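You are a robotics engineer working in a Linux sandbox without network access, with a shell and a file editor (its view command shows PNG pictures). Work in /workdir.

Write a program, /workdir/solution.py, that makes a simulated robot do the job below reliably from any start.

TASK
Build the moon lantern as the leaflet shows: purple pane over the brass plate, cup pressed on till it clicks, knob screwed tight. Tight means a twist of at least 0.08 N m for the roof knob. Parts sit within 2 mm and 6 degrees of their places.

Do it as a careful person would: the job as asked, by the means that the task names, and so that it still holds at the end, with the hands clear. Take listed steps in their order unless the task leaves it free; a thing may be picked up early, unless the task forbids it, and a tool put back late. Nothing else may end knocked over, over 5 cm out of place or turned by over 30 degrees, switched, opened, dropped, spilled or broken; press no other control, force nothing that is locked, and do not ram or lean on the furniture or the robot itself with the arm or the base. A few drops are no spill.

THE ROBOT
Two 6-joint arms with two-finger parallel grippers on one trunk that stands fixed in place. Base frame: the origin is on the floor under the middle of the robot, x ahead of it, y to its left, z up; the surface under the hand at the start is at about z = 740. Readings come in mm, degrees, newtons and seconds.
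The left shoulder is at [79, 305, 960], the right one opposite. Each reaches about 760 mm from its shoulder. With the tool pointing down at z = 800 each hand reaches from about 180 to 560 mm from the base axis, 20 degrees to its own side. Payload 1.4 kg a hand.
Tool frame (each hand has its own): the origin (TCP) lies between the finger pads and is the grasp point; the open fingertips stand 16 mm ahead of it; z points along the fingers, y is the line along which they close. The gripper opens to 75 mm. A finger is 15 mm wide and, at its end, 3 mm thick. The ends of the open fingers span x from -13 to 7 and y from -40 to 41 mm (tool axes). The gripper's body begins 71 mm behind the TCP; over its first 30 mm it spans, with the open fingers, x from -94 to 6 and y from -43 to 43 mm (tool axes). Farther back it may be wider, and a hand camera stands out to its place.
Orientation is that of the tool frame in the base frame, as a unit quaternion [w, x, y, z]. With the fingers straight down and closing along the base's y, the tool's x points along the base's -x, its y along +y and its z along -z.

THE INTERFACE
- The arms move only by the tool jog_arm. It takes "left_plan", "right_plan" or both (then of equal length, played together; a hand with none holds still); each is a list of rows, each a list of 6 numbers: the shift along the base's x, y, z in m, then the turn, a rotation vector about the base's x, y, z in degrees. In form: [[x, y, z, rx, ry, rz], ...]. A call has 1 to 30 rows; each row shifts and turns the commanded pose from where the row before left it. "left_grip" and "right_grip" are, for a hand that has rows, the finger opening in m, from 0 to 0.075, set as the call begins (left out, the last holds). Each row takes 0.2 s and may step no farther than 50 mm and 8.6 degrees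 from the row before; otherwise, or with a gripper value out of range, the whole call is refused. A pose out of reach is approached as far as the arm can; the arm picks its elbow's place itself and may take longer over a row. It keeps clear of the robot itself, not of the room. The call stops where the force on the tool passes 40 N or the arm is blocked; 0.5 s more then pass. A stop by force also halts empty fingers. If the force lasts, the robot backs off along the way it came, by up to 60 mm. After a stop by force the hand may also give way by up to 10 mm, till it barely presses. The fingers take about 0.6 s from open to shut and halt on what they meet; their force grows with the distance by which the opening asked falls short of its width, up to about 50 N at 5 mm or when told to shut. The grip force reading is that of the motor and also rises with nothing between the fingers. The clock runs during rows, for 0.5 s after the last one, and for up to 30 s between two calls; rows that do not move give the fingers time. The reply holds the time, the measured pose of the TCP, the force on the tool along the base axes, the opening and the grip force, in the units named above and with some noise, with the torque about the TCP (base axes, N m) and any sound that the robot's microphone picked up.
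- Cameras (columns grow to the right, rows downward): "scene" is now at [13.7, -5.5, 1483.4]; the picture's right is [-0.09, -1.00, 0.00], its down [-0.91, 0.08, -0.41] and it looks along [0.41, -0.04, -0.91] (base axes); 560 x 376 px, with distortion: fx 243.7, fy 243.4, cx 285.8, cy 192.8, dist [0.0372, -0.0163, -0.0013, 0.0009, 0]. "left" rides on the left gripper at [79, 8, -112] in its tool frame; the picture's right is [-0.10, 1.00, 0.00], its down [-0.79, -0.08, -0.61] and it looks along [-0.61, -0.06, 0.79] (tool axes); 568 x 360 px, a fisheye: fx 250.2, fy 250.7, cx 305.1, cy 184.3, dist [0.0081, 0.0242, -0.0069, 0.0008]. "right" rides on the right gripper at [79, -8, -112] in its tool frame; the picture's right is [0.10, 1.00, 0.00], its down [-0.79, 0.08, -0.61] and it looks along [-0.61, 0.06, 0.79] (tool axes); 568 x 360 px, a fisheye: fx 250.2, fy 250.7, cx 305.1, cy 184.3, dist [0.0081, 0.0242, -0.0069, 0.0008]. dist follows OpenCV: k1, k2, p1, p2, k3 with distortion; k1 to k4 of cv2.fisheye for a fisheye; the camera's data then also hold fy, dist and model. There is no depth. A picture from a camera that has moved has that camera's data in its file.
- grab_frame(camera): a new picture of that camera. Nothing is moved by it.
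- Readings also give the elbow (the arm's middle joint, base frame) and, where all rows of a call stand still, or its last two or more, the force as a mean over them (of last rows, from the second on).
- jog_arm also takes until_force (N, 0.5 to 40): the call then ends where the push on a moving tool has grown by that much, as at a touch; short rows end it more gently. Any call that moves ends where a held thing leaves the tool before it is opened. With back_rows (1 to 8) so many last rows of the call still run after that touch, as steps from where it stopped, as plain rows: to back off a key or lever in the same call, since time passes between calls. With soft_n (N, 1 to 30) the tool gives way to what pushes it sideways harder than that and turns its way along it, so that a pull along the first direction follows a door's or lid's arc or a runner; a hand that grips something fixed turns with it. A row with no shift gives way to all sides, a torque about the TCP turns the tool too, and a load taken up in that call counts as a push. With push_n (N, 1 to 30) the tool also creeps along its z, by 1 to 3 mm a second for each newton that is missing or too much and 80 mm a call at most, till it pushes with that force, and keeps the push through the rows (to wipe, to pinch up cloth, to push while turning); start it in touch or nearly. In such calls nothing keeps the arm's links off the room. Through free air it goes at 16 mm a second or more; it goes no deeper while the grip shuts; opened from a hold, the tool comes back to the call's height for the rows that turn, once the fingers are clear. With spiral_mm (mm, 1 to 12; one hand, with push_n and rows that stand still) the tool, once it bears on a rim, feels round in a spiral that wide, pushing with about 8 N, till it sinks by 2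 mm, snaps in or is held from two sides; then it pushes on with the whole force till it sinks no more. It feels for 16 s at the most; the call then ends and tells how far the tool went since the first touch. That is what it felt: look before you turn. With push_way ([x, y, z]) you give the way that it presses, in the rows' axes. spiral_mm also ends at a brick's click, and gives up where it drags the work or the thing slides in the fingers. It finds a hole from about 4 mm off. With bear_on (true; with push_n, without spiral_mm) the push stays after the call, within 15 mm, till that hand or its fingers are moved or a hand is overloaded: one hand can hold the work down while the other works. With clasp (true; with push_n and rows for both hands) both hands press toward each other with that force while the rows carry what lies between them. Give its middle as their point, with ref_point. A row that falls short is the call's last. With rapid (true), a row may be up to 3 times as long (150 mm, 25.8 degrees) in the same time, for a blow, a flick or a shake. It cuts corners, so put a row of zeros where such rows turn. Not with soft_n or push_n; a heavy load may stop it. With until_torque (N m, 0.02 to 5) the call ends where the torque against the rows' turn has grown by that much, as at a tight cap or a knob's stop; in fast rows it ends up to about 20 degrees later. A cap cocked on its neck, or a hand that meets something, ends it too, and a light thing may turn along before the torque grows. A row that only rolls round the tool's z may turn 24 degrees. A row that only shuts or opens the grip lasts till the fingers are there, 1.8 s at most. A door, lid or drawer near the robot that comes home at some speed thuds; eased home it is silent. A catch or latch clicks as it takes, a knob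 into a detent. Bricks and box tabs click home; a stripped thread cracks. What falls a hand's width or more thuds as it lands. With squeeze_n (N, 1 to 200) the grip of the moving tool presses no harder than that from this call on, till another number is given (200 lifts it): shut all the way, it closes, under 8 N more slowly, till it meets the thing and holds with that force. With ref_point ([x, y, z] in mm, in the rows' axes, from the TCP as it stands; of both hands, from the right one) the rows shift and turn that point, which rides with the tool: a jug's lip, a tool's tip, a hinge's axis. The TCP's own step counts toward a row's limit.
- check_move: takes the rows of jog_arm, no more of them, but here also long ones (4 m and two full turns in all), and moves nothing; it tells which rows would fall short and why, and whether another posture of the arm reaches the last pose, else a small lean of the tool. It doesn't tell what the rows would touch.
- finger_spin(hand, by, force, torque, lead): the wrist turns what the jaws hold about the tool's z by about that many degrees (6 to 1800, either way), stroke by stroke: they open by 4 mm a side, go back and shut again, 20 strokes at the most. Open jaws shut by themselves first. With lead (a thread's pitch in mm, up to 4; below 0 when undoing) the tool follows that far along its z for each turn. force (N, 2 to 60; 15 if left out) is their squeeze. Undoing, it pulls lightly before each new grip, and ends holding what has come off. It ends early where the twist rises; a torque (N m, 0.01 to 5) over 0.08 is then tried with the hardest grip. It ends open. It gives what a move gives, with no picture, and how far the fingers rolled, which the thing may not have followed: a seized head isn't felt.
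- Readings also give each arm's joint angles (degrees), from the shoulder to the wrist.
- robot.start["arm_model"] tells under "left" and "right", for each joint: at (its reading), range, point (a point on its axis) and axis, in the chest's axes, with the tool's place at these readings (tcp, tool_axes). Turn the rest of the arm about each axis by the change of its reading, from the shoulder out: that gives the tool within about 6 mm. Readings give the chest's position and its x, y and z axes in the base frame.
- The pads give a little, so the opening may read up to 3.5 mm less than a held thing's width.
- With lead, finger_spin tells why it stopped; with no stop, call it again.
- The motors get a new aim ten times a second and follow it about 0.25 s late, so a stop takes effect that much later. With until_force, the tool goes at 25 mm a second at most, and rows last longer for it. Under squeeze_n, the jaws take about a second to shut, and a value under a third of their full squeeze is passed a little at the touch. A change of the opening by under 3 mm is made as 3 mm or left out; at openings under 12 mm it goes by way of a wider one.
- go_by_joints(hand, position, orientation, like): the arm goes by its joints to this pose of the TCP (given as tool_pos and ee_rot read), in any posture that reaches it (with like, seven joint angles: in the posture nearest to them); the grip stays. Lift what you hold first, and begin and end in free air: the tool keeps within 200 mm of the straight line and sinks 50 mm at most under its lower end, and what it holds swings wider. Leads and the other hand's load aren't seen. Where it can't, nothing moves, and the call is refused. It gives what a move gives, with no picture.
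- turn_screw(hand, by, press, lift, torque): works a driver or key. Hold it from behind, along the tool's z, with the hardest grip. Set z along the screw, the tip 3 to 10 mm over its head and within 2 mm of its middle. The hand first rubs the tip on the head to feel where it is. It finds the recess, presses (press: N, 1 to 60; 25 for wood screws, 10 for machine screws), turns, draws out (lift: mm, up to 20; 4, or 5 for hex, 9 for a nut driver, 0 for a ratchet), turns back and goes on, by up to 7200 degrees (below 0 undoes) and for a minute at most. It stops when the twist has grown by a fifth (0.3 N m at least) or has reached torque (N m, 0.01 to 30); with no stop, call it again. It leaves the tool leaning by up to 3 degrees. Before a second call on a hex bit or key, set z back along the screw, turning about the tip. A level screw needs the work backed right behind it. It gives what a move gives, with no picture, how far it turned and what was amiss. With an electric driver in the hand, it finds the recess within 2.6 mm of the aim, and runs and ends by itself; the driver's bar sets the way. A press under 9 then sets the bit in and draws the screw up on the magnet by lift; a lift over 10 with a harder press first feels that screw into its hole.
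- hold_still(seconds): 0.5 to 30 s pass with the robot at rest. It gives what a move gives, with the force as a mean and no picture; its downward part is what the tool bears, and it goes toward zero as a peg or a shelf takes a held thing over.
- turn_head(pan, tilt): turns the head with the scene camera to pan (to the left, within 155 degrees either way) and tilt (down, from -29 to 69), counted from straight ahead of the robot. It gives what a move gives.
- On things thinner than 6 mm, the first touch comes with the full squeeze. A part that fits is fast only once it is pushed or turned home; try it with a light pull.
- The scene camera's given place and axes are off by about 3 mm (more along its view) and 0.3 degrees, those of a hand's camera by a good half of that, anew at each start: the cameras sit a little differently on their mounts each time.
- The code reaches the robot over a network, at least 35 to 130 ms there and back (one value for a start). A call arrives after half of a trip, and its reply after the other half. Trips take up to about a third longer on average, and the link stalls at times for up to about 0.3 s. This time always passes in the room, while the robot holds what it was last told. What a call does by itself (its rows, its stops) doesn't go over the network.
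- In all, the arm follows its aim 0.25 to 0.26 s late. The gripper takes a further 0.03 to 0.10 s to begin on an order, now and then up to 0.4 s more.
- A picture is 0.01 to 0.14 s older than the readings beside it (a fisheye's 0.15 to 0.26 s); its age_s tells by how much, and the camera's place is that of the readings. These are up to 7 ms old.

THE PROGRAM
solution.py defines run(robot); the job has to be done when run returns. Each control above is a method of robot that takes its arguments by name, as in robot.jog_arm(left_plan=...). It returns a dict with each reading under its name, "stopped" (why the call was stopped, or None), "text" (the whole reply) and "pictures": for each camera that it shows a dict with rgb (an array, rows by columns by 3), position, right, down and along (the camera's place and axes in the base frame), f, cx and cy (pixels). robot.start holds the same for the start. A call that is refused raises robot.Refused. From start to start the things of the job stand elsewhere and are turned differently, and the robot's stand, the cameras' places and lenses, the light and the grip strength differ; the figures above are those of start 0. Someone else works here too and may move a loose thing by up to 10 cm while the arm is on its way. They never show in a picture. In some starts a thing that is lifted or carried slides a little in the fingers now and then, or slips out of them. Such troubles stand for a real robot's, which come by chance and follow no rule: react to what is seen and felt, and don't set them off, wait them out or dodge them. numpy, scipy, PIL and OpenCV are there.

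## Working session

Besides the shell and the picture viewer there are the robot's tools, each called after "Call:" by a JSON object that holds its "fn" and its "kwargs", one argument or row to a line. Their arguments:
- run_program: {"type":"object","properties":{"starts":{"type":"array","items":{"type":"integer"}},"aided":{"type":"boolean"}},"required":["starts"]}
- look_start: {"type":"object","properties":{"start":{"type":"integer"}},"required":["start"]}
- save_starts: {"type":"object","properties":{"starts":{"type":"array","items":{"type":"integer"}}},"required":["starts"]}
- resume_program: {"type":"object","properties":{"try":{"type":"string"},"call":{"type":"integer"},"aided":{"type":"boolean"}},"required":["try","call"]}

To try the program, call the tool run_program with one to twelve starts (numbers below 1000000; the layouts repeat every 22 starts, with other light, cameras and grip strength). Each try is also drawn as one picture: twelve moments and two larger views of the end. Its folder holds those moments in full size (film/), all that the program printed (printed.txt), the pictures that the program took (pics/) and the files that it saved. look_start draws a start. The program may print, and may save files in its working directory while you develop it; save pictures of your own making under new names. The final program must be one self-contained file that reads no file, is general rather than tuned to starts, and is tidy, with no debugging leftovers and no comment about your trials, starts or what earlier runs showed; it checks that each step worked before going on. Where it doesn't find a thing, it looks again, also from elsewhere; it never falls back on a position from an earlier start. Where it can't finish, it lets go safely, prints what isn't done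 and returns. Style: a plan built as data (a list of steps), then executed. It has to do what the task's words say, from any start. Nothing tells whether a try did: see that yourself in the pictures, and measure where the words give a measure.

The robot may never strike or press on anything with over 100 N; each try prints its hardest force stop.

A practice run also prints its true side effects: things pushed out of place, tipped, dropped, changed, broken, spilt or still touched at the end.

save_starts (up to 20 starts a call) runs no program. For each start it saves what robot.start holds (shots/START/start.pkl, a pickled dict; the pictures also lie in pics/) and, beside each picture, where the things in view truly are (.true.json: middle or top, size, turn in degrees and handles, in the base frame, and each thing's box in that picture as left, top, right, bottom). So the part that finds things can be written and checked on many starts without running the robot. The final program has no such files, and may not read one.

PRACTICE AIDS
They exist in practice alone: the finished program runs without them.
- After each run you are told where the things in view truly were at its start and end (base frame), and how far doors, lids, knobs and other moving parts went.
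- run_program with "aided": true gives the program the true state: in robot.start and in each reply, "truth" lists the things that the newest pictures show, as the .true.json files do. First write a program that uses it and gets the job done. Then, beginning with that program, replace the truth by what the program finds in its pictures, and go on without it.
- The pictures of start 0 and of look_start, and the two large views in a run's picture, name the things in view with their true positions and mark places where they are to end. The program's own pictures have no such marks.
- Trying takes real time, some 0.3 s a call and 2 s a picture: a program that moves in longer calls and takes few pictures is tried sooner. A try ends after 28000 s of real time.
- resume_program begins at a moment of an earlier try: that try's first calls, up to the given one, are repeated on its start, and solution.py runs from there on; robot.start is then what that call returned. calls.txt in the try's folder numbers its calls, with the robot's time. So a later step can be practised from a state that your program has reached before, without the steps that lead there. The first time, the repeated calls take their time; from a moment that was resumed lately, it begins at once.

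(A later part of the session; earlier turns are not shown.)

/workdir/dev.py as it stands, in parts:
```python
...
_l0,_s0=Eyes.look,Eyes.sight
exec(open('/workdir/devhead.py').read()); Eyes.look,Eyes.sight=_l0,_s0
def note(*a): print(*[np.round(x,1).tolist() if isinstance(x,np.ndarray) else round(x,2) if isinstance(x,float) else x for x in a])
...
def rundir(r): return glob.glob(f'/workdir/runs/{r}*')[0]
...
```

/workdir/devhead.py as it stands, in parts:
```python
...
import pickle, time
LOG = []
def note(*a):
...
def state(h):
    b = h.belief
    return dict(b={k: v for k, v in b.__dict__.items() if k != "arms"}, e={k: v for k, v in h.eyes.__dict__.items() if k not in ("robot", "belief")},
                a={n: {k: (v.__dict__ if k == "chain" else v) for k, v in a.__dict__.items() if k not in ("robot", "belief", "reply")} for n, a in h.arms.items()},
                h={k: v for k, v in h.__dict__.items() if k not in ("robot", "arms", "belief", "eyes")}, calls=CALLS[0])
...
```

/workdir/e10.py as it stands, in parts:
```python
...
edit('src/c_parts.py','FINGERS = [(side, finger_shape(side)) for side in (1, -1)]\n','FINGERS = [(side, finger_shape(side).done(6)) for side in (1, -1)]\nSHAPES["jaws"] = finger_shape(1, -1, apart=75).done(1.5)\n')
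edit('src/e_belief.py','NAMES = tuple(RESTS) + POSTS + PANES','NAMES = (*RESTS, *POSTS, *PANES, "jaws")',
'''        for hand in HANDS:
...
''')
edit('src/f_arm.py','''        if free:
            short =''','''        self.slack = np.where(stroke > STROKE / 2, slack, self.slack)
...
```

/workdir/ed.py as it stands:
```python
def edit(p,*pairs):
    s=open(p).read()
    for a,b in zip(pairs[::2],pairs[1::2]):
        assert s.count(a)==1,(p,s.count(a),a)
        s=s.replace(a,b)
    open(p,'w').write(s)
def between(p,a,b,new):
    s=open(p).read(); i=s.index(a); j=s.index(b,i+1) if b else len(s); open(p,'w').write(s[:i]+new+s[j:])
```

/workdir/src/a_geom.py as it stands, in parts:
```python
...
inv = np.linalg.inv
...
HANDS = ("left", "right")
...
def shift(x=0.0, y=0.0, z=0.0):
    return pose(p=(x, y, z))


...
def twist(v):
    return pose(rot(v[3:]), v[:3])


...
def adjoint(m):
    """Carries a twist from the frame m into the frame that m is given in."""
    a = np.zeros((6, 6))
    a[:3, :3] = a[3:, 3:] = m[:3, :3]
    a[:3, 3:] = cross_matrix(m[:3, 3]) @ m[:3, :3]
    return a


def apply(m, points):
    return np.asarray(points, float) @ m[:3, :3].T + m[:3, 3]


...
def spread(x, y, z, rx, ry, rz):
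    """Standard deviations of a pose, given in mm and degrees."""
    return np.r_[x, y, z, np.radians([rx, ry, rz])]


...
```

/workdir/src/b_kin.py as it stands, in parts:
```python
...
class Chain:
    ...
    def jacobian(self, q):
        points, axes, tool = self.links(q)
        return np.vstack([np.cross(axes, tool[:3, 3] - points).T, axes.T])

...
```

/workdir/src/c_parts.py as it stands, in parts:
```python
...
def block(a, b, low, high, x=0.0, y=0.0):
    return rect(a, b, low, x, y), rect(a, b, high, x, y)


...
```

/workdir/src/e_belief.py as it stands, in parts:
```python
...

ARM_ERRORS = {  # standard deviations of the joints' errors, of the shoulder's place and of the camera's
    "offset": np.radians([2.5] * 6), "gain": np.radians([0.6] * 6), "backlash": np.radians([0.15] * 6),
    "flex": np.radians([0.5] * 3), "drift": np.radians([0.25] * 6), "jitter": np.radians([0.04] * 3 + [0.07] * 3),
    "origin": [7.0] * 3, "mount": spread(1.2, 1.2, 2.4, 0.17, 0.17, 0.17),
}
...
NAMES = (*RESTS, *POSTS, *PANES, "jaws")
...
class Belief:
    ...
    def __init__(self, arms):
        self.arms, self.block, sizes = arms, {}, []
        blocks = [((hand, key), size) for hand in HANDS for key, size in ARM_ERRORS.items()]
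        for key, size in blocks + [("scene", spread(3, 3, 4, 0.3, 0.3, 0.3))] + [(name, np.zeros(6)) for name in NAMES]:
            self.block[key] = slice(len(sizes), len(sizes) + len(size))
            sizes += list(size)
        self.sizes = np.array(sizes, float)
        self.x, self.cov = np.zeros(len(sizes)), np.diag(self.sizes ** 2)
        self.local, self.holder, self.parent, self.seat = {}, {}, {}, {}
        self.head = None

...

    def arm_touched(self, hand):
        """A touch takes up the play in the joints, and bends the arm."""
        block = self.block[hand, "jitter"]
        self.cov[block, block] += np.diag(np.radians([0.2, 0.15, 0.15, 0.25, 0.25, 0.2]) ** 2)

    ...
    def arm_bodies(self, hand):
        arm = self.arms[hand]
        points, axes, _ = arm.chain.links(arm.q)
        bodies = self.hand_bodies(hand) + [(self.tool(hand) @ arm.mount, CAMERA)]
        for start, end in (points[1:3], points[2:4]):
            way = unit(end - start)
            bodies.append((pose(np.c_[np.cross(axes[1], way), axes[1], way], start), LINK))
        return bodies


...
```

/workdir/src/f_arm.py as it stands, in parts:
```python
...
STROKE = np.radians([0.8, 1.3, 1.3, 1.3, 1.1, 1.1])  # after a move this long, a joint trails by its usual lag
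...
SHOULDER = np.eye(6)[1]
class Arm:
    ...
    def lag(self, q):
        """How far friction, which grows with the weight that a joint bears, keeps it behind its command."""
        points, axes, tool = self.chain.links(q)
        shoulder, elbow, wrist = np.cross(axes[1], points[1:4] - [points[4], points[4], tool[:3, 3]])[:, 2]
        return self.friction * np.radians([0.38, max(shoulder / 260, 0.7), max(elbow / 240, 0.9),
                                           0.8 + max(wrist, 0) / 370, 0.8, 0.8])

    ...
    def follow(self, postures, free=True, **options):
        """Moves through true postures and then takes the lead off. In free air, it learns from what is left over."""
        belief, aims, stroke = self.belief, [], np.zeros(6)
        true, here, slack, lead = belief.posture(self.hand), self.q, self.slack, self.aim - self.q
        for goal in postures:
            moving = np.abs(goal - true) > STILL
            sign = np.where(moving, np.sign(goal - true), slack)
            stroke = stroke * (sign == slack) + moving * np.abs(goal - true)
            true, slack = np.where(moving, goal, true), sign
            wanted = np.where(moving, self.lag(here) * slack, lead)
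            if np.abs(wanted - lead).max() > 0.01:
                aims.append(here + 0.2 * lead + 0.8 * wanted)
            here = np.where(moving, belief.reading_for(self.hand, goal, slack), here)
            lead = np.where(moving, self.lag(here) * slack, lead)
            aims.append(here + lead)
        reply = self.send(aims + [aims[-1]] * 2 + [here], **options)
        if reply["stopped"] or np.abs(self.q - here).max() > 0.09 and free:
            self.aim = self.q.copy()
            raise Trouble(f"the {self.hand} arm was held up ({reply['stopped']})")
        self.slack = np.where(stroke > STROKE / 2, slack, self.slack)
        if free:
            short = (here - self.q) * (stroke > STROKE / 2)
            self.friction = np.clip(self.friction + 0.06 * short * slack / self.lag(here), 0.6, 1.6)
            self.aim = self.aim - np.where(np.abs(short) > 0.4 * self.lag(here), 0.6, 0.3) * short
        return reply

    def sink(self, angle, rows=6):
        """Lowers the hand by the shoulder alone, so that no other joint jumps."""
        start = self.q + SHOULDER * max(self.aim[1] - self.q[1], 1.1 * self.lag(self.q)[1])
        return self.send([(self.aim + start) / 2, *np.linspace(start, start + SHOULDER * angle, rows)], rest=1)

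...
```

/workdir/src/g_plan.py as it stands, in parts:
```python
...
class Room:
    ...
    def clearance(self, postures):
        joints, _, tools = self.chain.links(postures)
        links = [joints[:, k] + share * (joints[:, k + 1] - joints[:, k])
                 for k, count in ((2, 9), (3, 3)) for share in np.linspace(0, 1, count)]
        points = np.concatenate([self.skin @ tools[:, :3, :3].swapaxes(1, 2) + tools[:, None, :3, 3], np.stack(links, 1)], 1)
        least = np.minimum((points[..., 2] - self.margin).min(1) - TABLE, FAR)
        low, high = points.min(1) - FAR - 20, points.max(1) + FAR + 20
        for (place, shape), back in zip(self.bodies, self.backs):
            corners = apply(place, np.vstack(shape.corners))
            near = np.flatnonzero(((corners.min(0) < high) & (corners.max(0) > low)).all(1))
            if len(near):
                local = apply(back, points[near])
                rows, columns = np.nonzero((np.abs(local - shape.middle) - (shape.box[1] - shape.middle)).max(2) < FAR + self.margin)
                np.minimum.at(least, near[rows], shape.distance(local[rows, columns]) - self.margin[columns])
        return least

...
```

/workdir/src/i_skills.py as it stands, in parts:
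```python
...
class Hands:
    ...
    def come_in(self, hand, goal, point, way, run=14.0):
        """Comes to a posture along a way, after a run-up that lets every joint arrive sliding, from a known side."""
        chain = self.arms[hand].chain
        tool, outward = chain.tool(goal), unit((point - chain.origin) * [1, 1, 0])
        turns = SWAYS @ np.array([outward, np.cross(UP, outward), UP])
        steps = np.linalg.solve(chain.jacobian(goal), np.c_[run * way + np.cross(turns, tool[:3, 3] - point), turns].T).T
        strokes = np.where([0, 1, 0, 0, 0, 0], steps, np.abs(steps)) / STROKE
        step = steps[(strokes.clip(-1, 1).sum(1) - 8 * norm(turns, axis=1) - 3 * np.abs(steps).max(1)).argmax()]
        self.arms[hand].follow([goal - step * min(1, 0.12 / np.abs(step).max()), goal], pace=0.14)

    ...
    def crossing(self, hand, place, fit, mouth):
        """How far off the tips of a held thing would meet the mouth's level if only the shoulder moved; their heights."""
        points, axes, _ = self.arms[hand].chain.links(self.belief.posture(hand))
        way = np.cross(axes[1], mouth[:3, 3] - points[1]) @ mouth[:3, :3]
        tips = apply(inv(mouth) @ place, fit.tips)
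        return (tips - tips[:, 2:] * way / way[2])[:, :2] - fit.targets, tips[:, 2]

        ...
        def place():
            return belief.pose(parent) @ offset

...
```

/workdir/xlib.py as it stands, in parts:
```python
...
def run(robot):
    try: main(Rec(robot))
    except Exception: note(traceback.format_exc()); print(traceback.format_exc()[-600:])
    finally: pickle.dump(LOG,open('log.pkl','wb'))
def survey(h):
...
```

```bash
cd /workdir && python - <<'EOF'
from dev import *
for r in ('028_start1','028_start2','028_start3','029_start5','029_start6','029_start7'):
    f=sorted(glob.glob(rundir(r)+'/st/p*.pkl'))[-1]; st=pickle.loads(pickle.load(open(f,'rb'))[0]); print(r,*[st['a'][h]['friction'] for h in HANDS])
EOF
cat > e11.py <<'EOF'
from ed import *
between('src/e_belief.py','ARM_ERRORS = {','NAMES =','''ARM_ERRORS = {  # mean and standard deviation: of the joints' errors, of the shoulder's place and of the camera's
    "offset": (0, np.radians([0.4, 0.5, 0.5, 2.2, 2.2, 2.2])),
    "flex": (np.radians([0.4, 0, 0.5, 0.75]), np.radians([0.25] * 4)),
    "drift": (0, np.radians([0.12] * 3 + [0.16] * 3)),
    "jitter": (0, np.radians([0.04] * 3 + [0.07] * 3)),
    "shoulder": (spread(0, 0, -2, 0, -0.8, 0), spread(3, 3, 3, 0.15, 0.35, 0)),
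    "mount": (0, spread(1.2, 1.2, 2.4, 0.17, 0.17, 0.17)),
}
BACKLASH = np.array([0.6, 0, 0, 0, 0.33, 0.13])  # the share of a small lead of its command by which a reading runs ahead
''')
between('src/e_belief.py','        self.arms, self.block, sizes = arms','    def arm_touched','''        self.arms, self.block, means, sizes = arms, {}, [], []
        blocks = {(hand, key): error for hand in HANDS for key, error in ARM_ERRORS.items()}
        blocks.update({name: (0, np.zeros(6)) for name in NAMES}, scene=(0, spread(3, 3, 5, 0.3, 0.3, 0.3)))
        for key, (mean, size) in blocks.items():
            self.block[key] = slice(len(sizes), len(sizes) + len(size))
            means += list(mean + 0 * size)
            sizes += list(size)
        self.x, self.sizes = np.array(means), np.array(sizes)
        carry = np.eye(len(sizes))
        for hand, arm in arms.items():  # the joints' errors turn a tool far more than they shift it
            carry[self.block[hand, "shoulder"], self.block[hand, "offset"]][:3] = -arm.chain.jacobian(arm.q)[:3]
        self.cov = carry * self.sizes ** 2 @ carry.T
        self.local, self.holder, self.parent, self.seat = {}, {}, {}, {}
        self.head = None

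    # ---- arms and cameras

    def joint_errors(self, hand, q):
        """The matrix that turns the state into the differences between true and read joint angles."""
        points, axes, tool = self.arms[hand].chain.links(q)
        rows = np.zeros((6, len(self.x)))
        for key in ("offset", "drift", "jitter"):
            rows[:, self.block[hand, key]] = np.eye(6)
        levers = np.cross(axes[1:5], points[1:5] - apply(tool, [-40, 0, -90]))[:, 2]
        rows[1:5, self.block[hand, "flex"]] = np.diag(levers / [400, 400, 150, 150])
        return rows

    def posture(self, hand):
        """The true joint angles."""
        arm = self.arms[hand]
        return arm.q + BACKLASH * (arm.q - arm.aim).clip(-0.009, 0.009) + self.joint_errors(hand, arm.q) @ self.x

    def reading_for(self, hand, true):
        errors = self.joint_errors(hand, true - self.x[self.block[hand, "offset"]]) @ self.x
        return true - errors + self.x[self.block[hand, "jitter"]]

    def footing(self, hand):
        """How a whole arm lies off its given place."""
        origin = self.arms[hand].chain.origin
        return shift(*origin) @ twist(self.x[self.block[hand, "shoulder"]]) @ shift(*-origin)

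    def links(self, hand, true):
        """Where the joints' points, their axes and the tool truly are in true postures."""
        (points, axes, tool), footing = self.arms[hand].chain.links(true), self.footing(hand)
        return apply(footing, points), axes @ footing[:3, :3].T, footing @ tool

    def tool(self, hand, rate=False):
        """The true pose of a tool; with rate, also how it twists with the state."""
        points, axes, tool = self.links(hand, self.posture(hand))
        if not rate:
            return tool
        change = np.vstack([np.cross(points, axes).T, axes.T]) @ self.joint_errors(hand, self.arms[hand].q)
        change[:, self.block[hand, "shoulder"]] = adjoint(shift(*points[0]))
        return tool, change

    def solve(self, hand, tool):
        """The true joint angles for true tool poses, and how many degrees they keep from the limits."""
        chain = self.arms[hand].chain
        true, room = chain.solve(inv(self.footing(hand)) @ tool)
        return true, np.minimum(room + 3, chain.room(true - self.x[self.block[hand, "offset"]]))

''')
edit('src/e_belief.py','points, axes, _ = arm.chain.links(arm.q)','points, axes, _ = self.links(hand, self.posture(hand))')
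edit('src/f_arm.py','belief.reading_for(self.hand, goal, slack)','belief.reading_for(self.hand, goal)',
'''[0.38, max(shoulder / 260, 0.7), max(elbow / 240, 0.9),
                                           0.8 + max(wrist, 0) / 370, 0.8, 0.8]''','''[0.55, max(shoulder / 260, 0.7), max(elbow / 240, 0.9),
                                           0.95 + max(wrist, 0) / 370, 0.95, 0.95]''',
'''            short = (here - self.q) * (stroke > STROKE / 2)
''','''            short = (here - self.q) * (stroke > STROKE / 2)
            SHORT.append((self.hand, options.get("pace"), short * slack, stroke, self.friction, here))  #D
''',
'''        start = self.q + SHOULDER * max(self.aim[1] - self.q[1], 1.1 * self.lag(self.q)[1])
''','''        start = np.maximum(self.aim, self.q + 1.1 * self.lag(self.q)) * SHOULDER + self.aim * (1 - SHOULDER)
''')
edit('src/g_plan.py','joints, _, tools = self.chain.links(postures)','joints, _, tools = self.belief.links(self.hand, postures)')
edit('src/i_skills.py','tool, outward = chain.tool(goal), unit','tool, outward = self.belief.links(hand, goal)[2], unit','points, axes, _ = self.arms[hand].chain.links(self.belief.posture(hand))','points, axes, _ = self.belief.links(hand, self.belief.posture(hand))')
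edit('devhead.py','LOG = []','LOG = []; SHORT = []')
edit('xlib.py',"    finally: pickle.dump(LOG,open('log.pkl','wb'))","    finally: pickle.dump(LOG,open('log.pkl','wb')); pickle.dump(SHORT,open('short.pkl','wb'))")
EOF
python e11.py; grep -n "slack" src/*.py | wc -l
```

```text
028_start1 [1.03 0.95 0.89 1.28 1.22 1.37] [1.2  1.03 1.06 0.9  0.96 1.02]
028_start2 [1.21 0.92 0.93 1.08 0.98 0.99] [0.93 0.95 0.97 1.14 0.93 0.9 ]
028_start3 [1.2  1.02 1.07 1.12 0.89 1.2 ] [0.94 1.03 0.97 1.08 1.04 0.98]
029_start5 [0.62 0.92 0.84 0.95 1.09 1.21] [0.92 0.97 0.73 1.05 1.04 1.1 ]
029_start6 [1.28 0.94 0.86 0.98 1.1  0.98] [0.6  0.91 1.07 1.1  1.19 1.12]
029_start7 [0.94 0.92 0.85 0.91 1.18 1.21] [0.7  1.   0.99 0.91 1.13 1.07]
11
```

```bash
cd /workdir && ls && wc -l src/*.py
```

```text
a1.pkl
a1.py
a2.pkl
a2.py
a3.py
a4.py
a5.py
a6.py
a7.py
a8.py
bak
crop.py
dev.py
devhead.py
e10.py
e11.py
e6.py
e7.py
e8.py
e9.py
ed.py
explib.py
fr.py
fr2.py
fr3.py
fr4.py
jl.py
kin.py
lay.py
mk.py
mont.py
o1.txt
o2.txt
pics
runs
shots
show.py
solution.py
src
st
start0
t1.py
t10.py
t11.py
t12.py
t13.py
t14.py
t15.py
t16.py
t17.py
t18.py
t19.py
t2.pkl
t2.py
t20.py
t21.py
t22.py
t23.py
t24.py
t25.py
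t26.py
t27.py
t3.py
t4.py
t5.py
t6.pkl
t6.py
t7.pkl
t7.py
t8.py
t9.py
v
vis0.py
vis1.py
x1.py
x2.py
x3.py
x4.py
x5.py
x6.py
x7.py
x8.py
x9.py
xlib.py
   206 src/a_geom.py
    77 src/b_kin.py
   170 src/c_parts.py
   158 src/d_picture.py
   437 src/e_belief.py
   103 src/f_arm.py
   374 src/g_plan.py
    70 src/h_eyes.py
   291 src/i_skills.py
   281 src/j_build.py
  2167 total
```

```bash
cd /workdir && cat src/a_geom.py src/b_kin.py src/c_parts.py
```

```text
import os
from collections import namedtuple
from itertools import islice

os.environ.setdefault("OPENBLAS_NUM_THREADS", "1")

import cv2
import numpy as np
from scipy.optimize import linear_sum_assignment
from scipy.spatial import ConvexHull
from scipy.spatial.transform import Rotation

inv = np.linalg.inv
norm = np.linalg.norm
UP = np.array([0.0, 0.0, 1.0])
TABLE = 740.0
HANDS = ("left", "right")

# Ranges of hue, saturation and brightness, once the picture is balanced so that the table has TABLE_COLOUR.
TABLE_COLOUR = np.float32([0.55, 0.69, 0.56])
COLOURS = {
    "table": ((106, 150), (0.11, 0.40), (0.20, 9)),
    "walnut": ((-15, 42), (0.08, 0.56), (0.10, 0.56)),
    "beech": ((32, 66), (0.16, 0.48), (0.32, 9)),
    "copper": ((8, 33), (0.46, 9), (0.15, 9)),
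    "brass": ((32, 68), (0.44, 9), (0.12, 9)),
    "white": ((-999, 106), (-1, 0.23), (0.45, 9)),
    "paper": ((-999, 999), (-1, 0.13), (0.50, 9)),
    "black": ((-999, 999), (-1, 0.34), (-1, 0.31)),
    "purple": ((-115, -55), (0.22, 9), (0.12, 9)),
    "orange": ((14, 38), (0.45, 9), (0.25, 9)),
    "teal": ((158, 195), (0.38, 9), (0.15, 9)),
    "yellow": ((40, 66), (0.44, 9), (0.20, 9)),
}


# ---------------------------------------------------------------- poses (4 x 4, mm)

def unit(v):
    return v / (norm(v, axis=-1, keepdims=True) + 1e-12)


def rot(w):
    angle = float(np.sqrt(w[0] * w[0] + w[1] * w[1] + w[2] * w[2]))
    if angle < 1e-12:
        return np.eye(3)
    k = cross_matrix(w) / angle
    return np.eye(3) + np.sin(angle) * k + (1 - np.cos(angle)) * k @ k


def rotvec(r):
    return Rotation.from_matrix(r).as_rotvec()


def pose(r=None, p=None):
    m = np.eye(4)
    if r is not None:
        m[:3, :3] = r
    if p is not None:
        m[:3, 3] = p
    return m


def shift(x=0.0, y=0.0, z=0.0):
    return pose(p=(x, y, z))


def turn(x=0.0, y=0.0, z=0.0):
    return pose(rot(np.radians([x, y, z])))


def twist(v):
    return pose(rot(v[3:]), v[:3])


def untwist(m):
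    return np.r_[m[:3, 3], rotvec(m[:3, :3])]


def cross_matrix(v):
    return np.array([[0, -v[2], v[1]], [v[2], 0, -v[0]], [-v[1], v[0], 0]])


def adjoint(m):
    """Carries a twist from the frame m into the frame that m is given in."""
    a = np.zeros((6, 6))
    a[:3, :3] = a[3:, 3:] = m[:3, :3]
    a[:3, 3:] = cross_matrix(m[:3, 3]) @ m[:3, :3]
    return a


def apply(m, points):
    return np.asarray(points, float) @ m[:3, :3].T + m[:3, 3]


def yaw_of(m):
    return np.degrees(np.arctan2(m[1, 0], m[0, 0]))


def tilt_of(m):
    return np.degrees(np.arccos(np.clip(m[2, 2], -1, 1)))


def wrap(angle, period=360.0):
    return (angle + period / 2) % period - period / 2


def spread(x, y, z, rx, ry, rz):
    """Standard deviations of a pose, given in mm and degrees."""
    return np.r_[x, y, z, np.radians([rx, ry, rz])]


# ---------------------------------------------------------------- shapes

def rect(a, b, z, x=0.0, y=0.0):
    return np.array([[x + i * a / 2, y + j * b / 2, z] for i, j in ((1, 1), (-1, 1), (-1, -1), (1, -1))])


def circle(diameter, z, x=0.0, y=0.0, count=16):
    t = np.arange(count) * 2 * np.pi / count
    return np.c_[x + diameter / 2 * np.cos(t), y + diameter / 2 * np.sin(t), np.full(count, float(z))]


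class Shape:
    """A rigid thing as convex solids, which hide what is behind them, and edges, which are looked for."""

    def __init__(self):
        self.solids, self.edges, self.corners = [], [], []

    def solid(self, *rings, colour=None):
        points = np.vstack(rings)
        planes = np.unique(ConvexHull(points).equations.round(5), axis=0)
        middle = (points.min(0) + points.max(0)) / 2
        self.solids.append((planes, middle, norm(points - middle, axis=1).max(), colour))
        self.corners.append(points)
        return self

    def outline(self, *rings, hole=False):
        """Edges of the surface through a rising stack of rings; a single ring is a mark on a top face."""
        count = len(rings[0])
        nxt = np.roll(np.arange(count), -1)
        sides = [unit(np.cross(b[nxt] - a, b - a[nxt])) * (-1 if hole else 1) for a, b in zip(rings, rings[1:])]
        top = np.tile(UP, (count, 1))
        faces = [-top] + sides + [top] if sides else [top, top]
        for k, ring in enumerate(rings):
            for i in range(count):
                n1, n2 = faces[k][i], faces[k + 1][i]
                self.edges.append((ring[i], ring[nxt[i]], n1, n2, not sides or n1 @ n2 < 0.85))
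        for k, side in enumerate(sides):
            for i in range(count):
                self.edges.append((rings[k][i], rings[k + 1][i], side[i - 1], side[i], side[i - 1] @ side[i] < 0.85))
        return self

    def body(self, *rings, colour=None):
        return self.solid(*rings, colour=colour).outline(*rings)

    def done(self, step=2.5):
        rows = []
        for k, (a, b, _, _, _) in enumerate(self.edges):
            count = max(1, int(round(norm(b - a) / step)))
            keep = range(1, count - 1) if count > 6 else range(count)
            rows += [(k, (i + 0.5) / count) for i in keep]
        self.edge = np.array([r[0] for r in rows], int)
        self.part = np.array([r[1] for r in rows])
        a, b, self.n1, self.n2, self.sharp = (np.array([e[i] for e in self.edges])[self.edge] for i in range(5))
        self.points, self.along = a + self.part[:, None] * (b - a), unit(b - a)
        self.box = np.array([np.vstack(self.corners).min(0), np.vstack(self.corners).max(0)])
        self.middle, self.radius = self.box.mean(0), norm(self.box[1] - self.box[0]) / 2
        self.colours = np.array([list(COLOURS).index(s[3]) if s[3] else -1 for s in self.solids] + [-1])
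        return self

    def hit(self, eye, ends, grow=0.0):
        """For lines from eye to ends: the share of the way at which each first meets the shape, and the solid met."""
        way = ends - eye
        length = norm(way, axis=1)
        first, which = np.full(len(ends), np.inf), np.full(len(ends), -1)
        for k, (planes, middle, radius, _) in enumerate(self.solids):
            to = middle - eye
            near = np.flatnonzero(to @ to - (way @ to / length) ** 2 < (radius + 2 * abs(grow)) ** 2)
            if not len(near):
                continue
            rate = way[near] @ planes[:, :3].T
            rate[np.abs(rate) < 1e-9] = 1e-9
            t = (grow - planes[:, :3] @ eye - planes[:, 3]) / rate
            enter, leave = np.where(rate < 0, t, 0).max(1), np.where(rate > 0, t, np.inf).min(1)
            met = (enter < leave) & (enter < first[near])
            first[near[met]], which[near[met]] = enter[met], k
        return first, which

    def distance(self, points):
        """A lower bound of each point's distance from the shape; below zero inside."""
        return np.min([(points @ s[0][:, :3].T + s[0][:, 3]).max(1) for s in self.solids], axis=0)

    def skin(self, step):
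        """Points about a step apart all over the surface."""
        grid = np.stack(np.meshgrid(*[np.linspace(a, b, int((b - a) / step) + 2) for a, b in self.box.T]), -1)
        points = [self.points[::max(1, int(step / 4))]]
        for planes, *_ in self.solids:
            near = grid.reshape(-1, 3)
            near = near[np.abs((near @ planes[:, :3].T + planes[:, 3]).max(1)) < step / 2]
            for _ in range(3):
                depth = near @ planes[:, :3].T + planes[:, 3]
                near = near - planes[depth.argmax(1), :3] * depth.max(1)[:, None]
            points.append(near)
        points = np.vstack(self.corners + points)
        return points[np.unique(np.floor(points / (0.8 * step)), axis=0, return_index=True)[1]]


# ---------------------------------------------------------------- arm kinematics

SHOULDER_OFFSET, UPPER_ARM, FOREARM, WRIST = 20.0, 264.0, np.array([-60.0, 0.0, 245.0]), 74.0
TCP_FROM_WRIST = np.array([44.0, 0.0, 166.3])


def about(axis, angle):
    """Rotations about one base axis, for an array of angles."""
    i, j = (axis + 1) % 3, (axis + 2) % 3
    r = np.zeros(np.shape(angle) + (3, 3))
    r[..., axis, axis] = 1
    r[..., i, i] = r[..., j, j] = np.cos(angle)
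    r[..., j, i] = np.sin(angle)
    r[..., i, j] = -r[..., j, i]
    return r


class Chain:
    """One arm. Joints, in radians: azimuth, three pitches, side tilt and roll. Works on arrays of postures."""

    def __init__(self, start, hand):
        model, used = start["arm_model"][hand], [0, 1, 3, 4, 5, 6]
        self.used, self.side = used, 1 if hand == "left" else -1
        self.sign = np.array([-self.side, 1, 1, 1, -self.side, -self.side])
        self.zero = np.radians([0, 0, 0, 0, 90, 0])
        self.low, self.high = np.sort([self.joints(column) for column in np.array(model["range"]).T], axis=0)
        self.origin = np.array(start["chest position"]) + [*model["point"][0][:2], model["point"][1][2]]

    def joints(self, angles):
        return self.sign * (np.radians(np.asarray(angles, float)[self.used]) - self.zero)

    def links(self, q):
        """The joints' points (6), their axes (6) and the tool's pose."""
        q = np.asarray(q)
        swing = about(2, q[..., 0])
        upper, fore, wrist = (swing @ about(1, q[..., 1:k].sum(-1)) for k in (2, 3, 4))
        tilted = wrist @ about(0, q[..., 4])
        points = [self.origin + 0 * swing[..., 0]]
        for step in (SHOULDER_OFFSET * swing[..., 0], UPPER_ARM * upper[..., 2], fore @ FOREARM, WRIST * wrist[..., 2]):
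            points.append(points[-1] + step)
        tool = np.zeros(q.shape[:-1] + (4, 4))
        tool[..., :3, :3] = tilted @ about(2, q[..., 5])
        tool[..., :3, 3] = points[-1] + tool[..., :3, :3] @ TCP_FROM_WRIST
        tool[..., 3, 3] = 1
        axes = [swing[..., 2]] + [swing[..., 1]] * 3 + [wrist[..., 0], tilted[..., 2]]
        return np.stack(points + points[-1:], -2), np.stack(axes, -2), tool

    def tool(self, q):
        return self.links(q)[2]

    def jacobian(self, q):
        points, axes, tool = self.links(q)
        return np.vstack([np.cross(axes, tool[:3, 3] - points).T, axes.T])

    def solve(self, tool):
        """Postures for tool poses, and how many degrees each keeps from the limits (below zero: out of reach)."""
        r = tool[..., :3, :3]
        wrist = tool[..., :3, 3] - r @ TCP_FROM_WRIST - self.origin
        azimuth = np.arctan2(wrist[..., 1], wrist[..., 0])
        r = about(2, -azimuth) @ r
        pitch = np.arctan2(r[..., 0, 2], r[..., 2, 2]) % (2 * np.pi)
        out = np.hypot(wrist[..., 0], wrist[..., 1]) - SHOULDER_OFFSET - WRIST * np.sin(pitch)
        up = wrist[..., 2] - WRIST * np.cos(pitch)
        fore, span = norm(FOREARM), np.hypot(out, up)
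        cos = (span ** 2 - UPPER_ARM ** 2 - fore ** 2) / (2 * UPPER_ARM * fore)
        bend = np.arccos(np.clip(cos, -1, 1))
        shoulder = np.arctan2(out, up) - np.arctan2(fore * np.sin(bend), UPPER_ARM + fore * np.cos(bend))
        elbow = bend - np.arctan2(FOREARM[0], FOREARM[2])
        q = np.stack([azimuth, shoulder, elbow, pitch - shoulder - elbow,
                      -np.arcsin(np.clip(r[..., 1, 2], -1, 1)), np.arctan2(r[..., 1, 0], r[..., 1, 1])], -1)
        return q, np.where(cos > 1, -10 - 100 * (cos - 1), self.room(q))

    def room(self, q):
        straight = np.degrees(q[..., 2] + np.arctan2(FOREARM[0], FOREARM[2]))
        return np.minimum(np.degrees(np.minimum(q - self.low, self.high - q).min(-1)), (straight - 15) / 2)


# ---------------------------------------------------------------- the kit

QUARTERS = [turn(z=90 * k) for k in range(4)]
PANES = ("purple", "orange", "teal", "yellow")
FIXTURES = ("leaflet", "pane rack", "post rack")
DECK, CHIMNEY = 22.0, 56.0  # the heights of the base's top and of the roof's
THREAD, PITCH = 6.0, 1.0


def block(a, b, low, high, x=0.0, y=0.0):
    return rect(a, b, low, x, y), rect(a, b, high, x, y)


def turned(*profile):
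    return [circle(diameter, z, count=32 if profile[0][0] > 15 else 12) for diameter, z in profile]


def base_shape():
    shape = Shape().body(*block(132, 132, 0, DECK), colour="walnut")
    for quarter in QUARTERS:
        shape.outline(apply(quarter, rect(14.4, 14.4, DECK, 45, 45)))
    return shape.body(*turned((6, DECK), (6, 28)), colour="brass")


def post_shape():
    corner = [(10, 10), (2.5, 10), (2.5, 5), (-2.5, 5), (-2.5, 10), (-10, 10)]
    ring = np.array(corner + [(-10, -10)] + [(y, x) for x, y in corner[:0:-1]], float)
    shape = Shape().solid(*block(20, 20, 0, 100), colour="black")
    shape.outline(*[np.c_[ring, np.full(len(ring), z)] for z in (0, 100)])
    shape.body(*block(13, 13, -12, 0), colour="black")
    return shape.body(*turned((7, 100), (7, 108), (4, 110)), colour="brass")


def crown_shape():
    shape = Shape().outline(*block(120, 120, 0, 12)).outline(*block(60, 60, 0, 12), hole=True)
    for quarter in QUARTERS:
        shape.solid(*[apply(quarter, ring) for ring in block(120, 30, 0, 12, 0, 45)], colour="walnut")
        shape.outline(apply(quarter, circle(7.8, 12, 45, 45)))
    return shape


def roof_shape():
    shape = Shape().body(*block(112, 112, 10, 12.6), rect(32, 32, 35.6), colour="copper")
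    shape.body(*block(27.7, 27.7, 35.6, 56), colour="copper").body(*block(59, 59, 0, 10), colour="copper")
    return shape.body(*turned((6, 56), (6, 66.6)), colour="brass")


def knob_shape():
    shape = Shape().body(*turned((22.3, 0), (22.3, 3), (28, 6.3), (28, 20), (20, 25), (4, 30.4)), colour="brass")
    return shape.solid(*turned((4, 30), (1, 35)), colour="brass")


SHAPES = {
    "base": base_shape().done(4),
    "post": post_shape().done(),
    "crown": crown_shape().done(4),
    "roof": roof_shape().done(3),
    "knob": knob_shape().done(),
    "cup": Shape().body(*turned((44, 0), (44, 20)), colour="brass").done(),
    "candle": Shape().body(*turned((36.5, 0), (36.5, 41)), colour="white")
                     .solid(*turned((4, 41), (9, 51), (1, 62))).done(),
    "post rack": Shape().body(*block(250, 56, 0, 20), colour="beech").done(5),
    "pane rack": Shape().body(*block(104, 216, 0, 23.5), colour="beech").done(5),
    "leaflet": Shape().body(rect(2, 420, 0, -67), rect(2, 420, 272, 67), colour="paper").done(12),
    **{pane: Shape().body(*block(79, 4, 0, 98), colour=pane).done() for pane in PANES},
}
LANTERN = Shape().body(*block(132, 132, 0, 150), rect(30, 30, 190)).done(50)

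RACK_OF_POSTS = [shift(60 * i - 90, 0, 20) @ QUARTERS[i % 2] for i in range(4)]
RACK_OF_PANES = [shift(0, 56 * i - 84, 8) for i in range(4)]
POSTS = ("post 1", "post 2", "post 3", "post 4")
PLATE = np.array([[x, -62.5, DECK] for x in range(-24, 25, 4)])

# How a thing may rest on the table: its pose there, the turns to try, and the height at which to lay out a picture.
RESTS = {
    "leaflet": [(np.eye(4), range(-40, 41, 10), 0)],
    "pane rack": [(np.eye(4), range(0, 180, 10), 23)],
    "post rack": [(np.eye(4), range(0, 180, 10), 20)],
    "roof": [(np.eye(4), range(0, 90, 10), 12)],
    "base": [(np.eye(4), range(0, 90, 10), DECK)],
    "crown": [(np.eye(4), range(0, 90, 10), 12)],
    "cup": [(np.eye(4), [0], 12)],
    "candle": [(np.eye(4), [0], 22)],
    "knob": [(shift(z=14) @ turn(y=90), range(0, 360, 30), 14), (np.eye(4), [0], 14)],
}
SYMMETRY = {"pane rack": 180, "post rack": 180, "roof": 90, "base": 90, "crown": 90}
PLAY = {  # how far a thing may be from its place in another one
    "post": spread(0.4, 0.4, 0.1, 0.2, 0.2, 1.5), "pane": spread(0.4, 0.3, 0.3, 0.3, 0.2, 0.4),
    "racked pane": spread(1.5, 1, 0.1, 2.5, 0.1, 0.7), "cup": spread(0.3, 0.3, 0.3, 0.3, 0.3, 0),
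    "candle": spread(0.6, 0.6, 0.5, 0.3, 0.3, 0), "crown": spread(0.7, 0.7, 0.3, 0.2, 0.2, 0.7),
    "roof": spread(0.5, 0.5, 0.5, 0.2, 0.2, 0.7), "knob": spread(0.3, 0.3, 1, 0.5, 0.5, 0),
}


def spun(place, step):
    return np.array([place @ turn(z=angle) for angle in range(0, 360, step)])


# What each part sits in, and its places there. The base's plate is on its -y side.
SEATS = {
    "cup": ("base", spun(shift(z=DECK), 15)),
    "candle": ("cup", spun(shift(z=9), 15)),
    **{post: ("base", spun(np.eye(4), 90) @ shift(-45, -45, DECK)) for post in POSTS},
    **{pane: ("base", quarter @ spun(shift(0, -45, DECK), 180)) for pane, quarter in zip(PANES, QUARTERS)},
    "crown": ("base", spun(shift(z=DECK + 100), 90)),
    "roof": ("crown", spun(shift(z=3.7), 90)),
    "knob": ("roof", spun(shift(z=CHIMNEY + THREAD), 15)),
}


class Fit:
    """How a part goes into its place: from what height, how far off its tips may be, and the pushes that bring it home."""

    def __init__(self, entry, within, forces, tips=((0, 0, 0),), inset=0.0, tilt=0.0):
        self.entry, self.within, self.forces, self.tips = entry, np.array(within), forces, np.array(tips, float)
        self.inset, self.tilt = inset, tilt
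        self.targets = self.tips[:, :2] - inset * np.sign(self.tips[:, :2])

    def towards(self, point):
        """The same, tilted so that the tip nearer to the point goes in first."""
        return Fit(self.entry, self.within, self.forces, self.tips, self.inset, np.copysign(self.tilt, point[0]))


FITS = {
    "cup": Fit(6, (1.5, 1.5), (6, 12, 18, 24, 30)),
    "candle": Fit(11, (1.0, 1.0), (3,)),
    "post": Fit(12, (0.9, 0.9), (4, 8), [(0, 0, -12)]),
    "pane": Fit(100, (1.3, 0.4), (3,), [(-39.5, 0, 0), (39.5, 0, 0)], 1.3, 8.0),
    "crown": Fit(10, (1.0, 1.0), (4, 8), [(-45, -45, 0), (45, 45, 0)]),
    "roof": Fit(8.3, (0.8, 0.8), (4, 8), [(-30, -30, 0), (30, 30, 0)]),
    "knob": Fit(4.6, (1.0, 1.0), ()),
}


def kind(name):
    return "post" if name in POSTS else "pane" if name in PANES else name


def shape_of(name):
    return SHAPES["post" if name in POSTS else name]


# ---------------------------------------------------------------- the robot's own shapes

def finger_shape(*sides, apart=0.0):
    shape = Shape()
    sections = ((-63, -58, 25), (-50, -51.5, 23.8), (-10.5, -26.9, 7.3), (2, -19, 5.2), (16, -6.9, 2.7))
    for side in sides:
        rings = [rect(6 - back, thick, z, (6 + back) / 2, side * (thick + apart) / 2) for z, back, thick in sections]
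        shape.body(*rings[1:3], colour="black").body(*rings[2:], colour="black").solid(*rings[:2])
    return shape


def palm_shape():
    shape = Shape()
    for x in (-69, -19):
        shape.body(*block(50, 86, -101, -64, x), rect(50, 86, -63, x))
    shape.body(*[circle(76, z, -44, 0, 8) for z in (-200, -150, -101)])
    return shape.body(*block(76, 16, -128, -108, 28)).done(12)


FINGERS = [(side, finger_shape(side).done(6)) for side in (1, -1)]
SHAPES["jaws"] = finger_shape(1, -1, apart=75).done(1.5)
SHAPES["jaws"].sharp[:] = False
PALM = palm_shape()
CAMERA = Shape().body(*block(32, 32, -28, 4)).done(10)
LINK = Shape().body(*block(90, 90, -45, 300)).done(60)
STAND = Shape().body(*block(400, 820, 860, 922, -34)).done(200)
```

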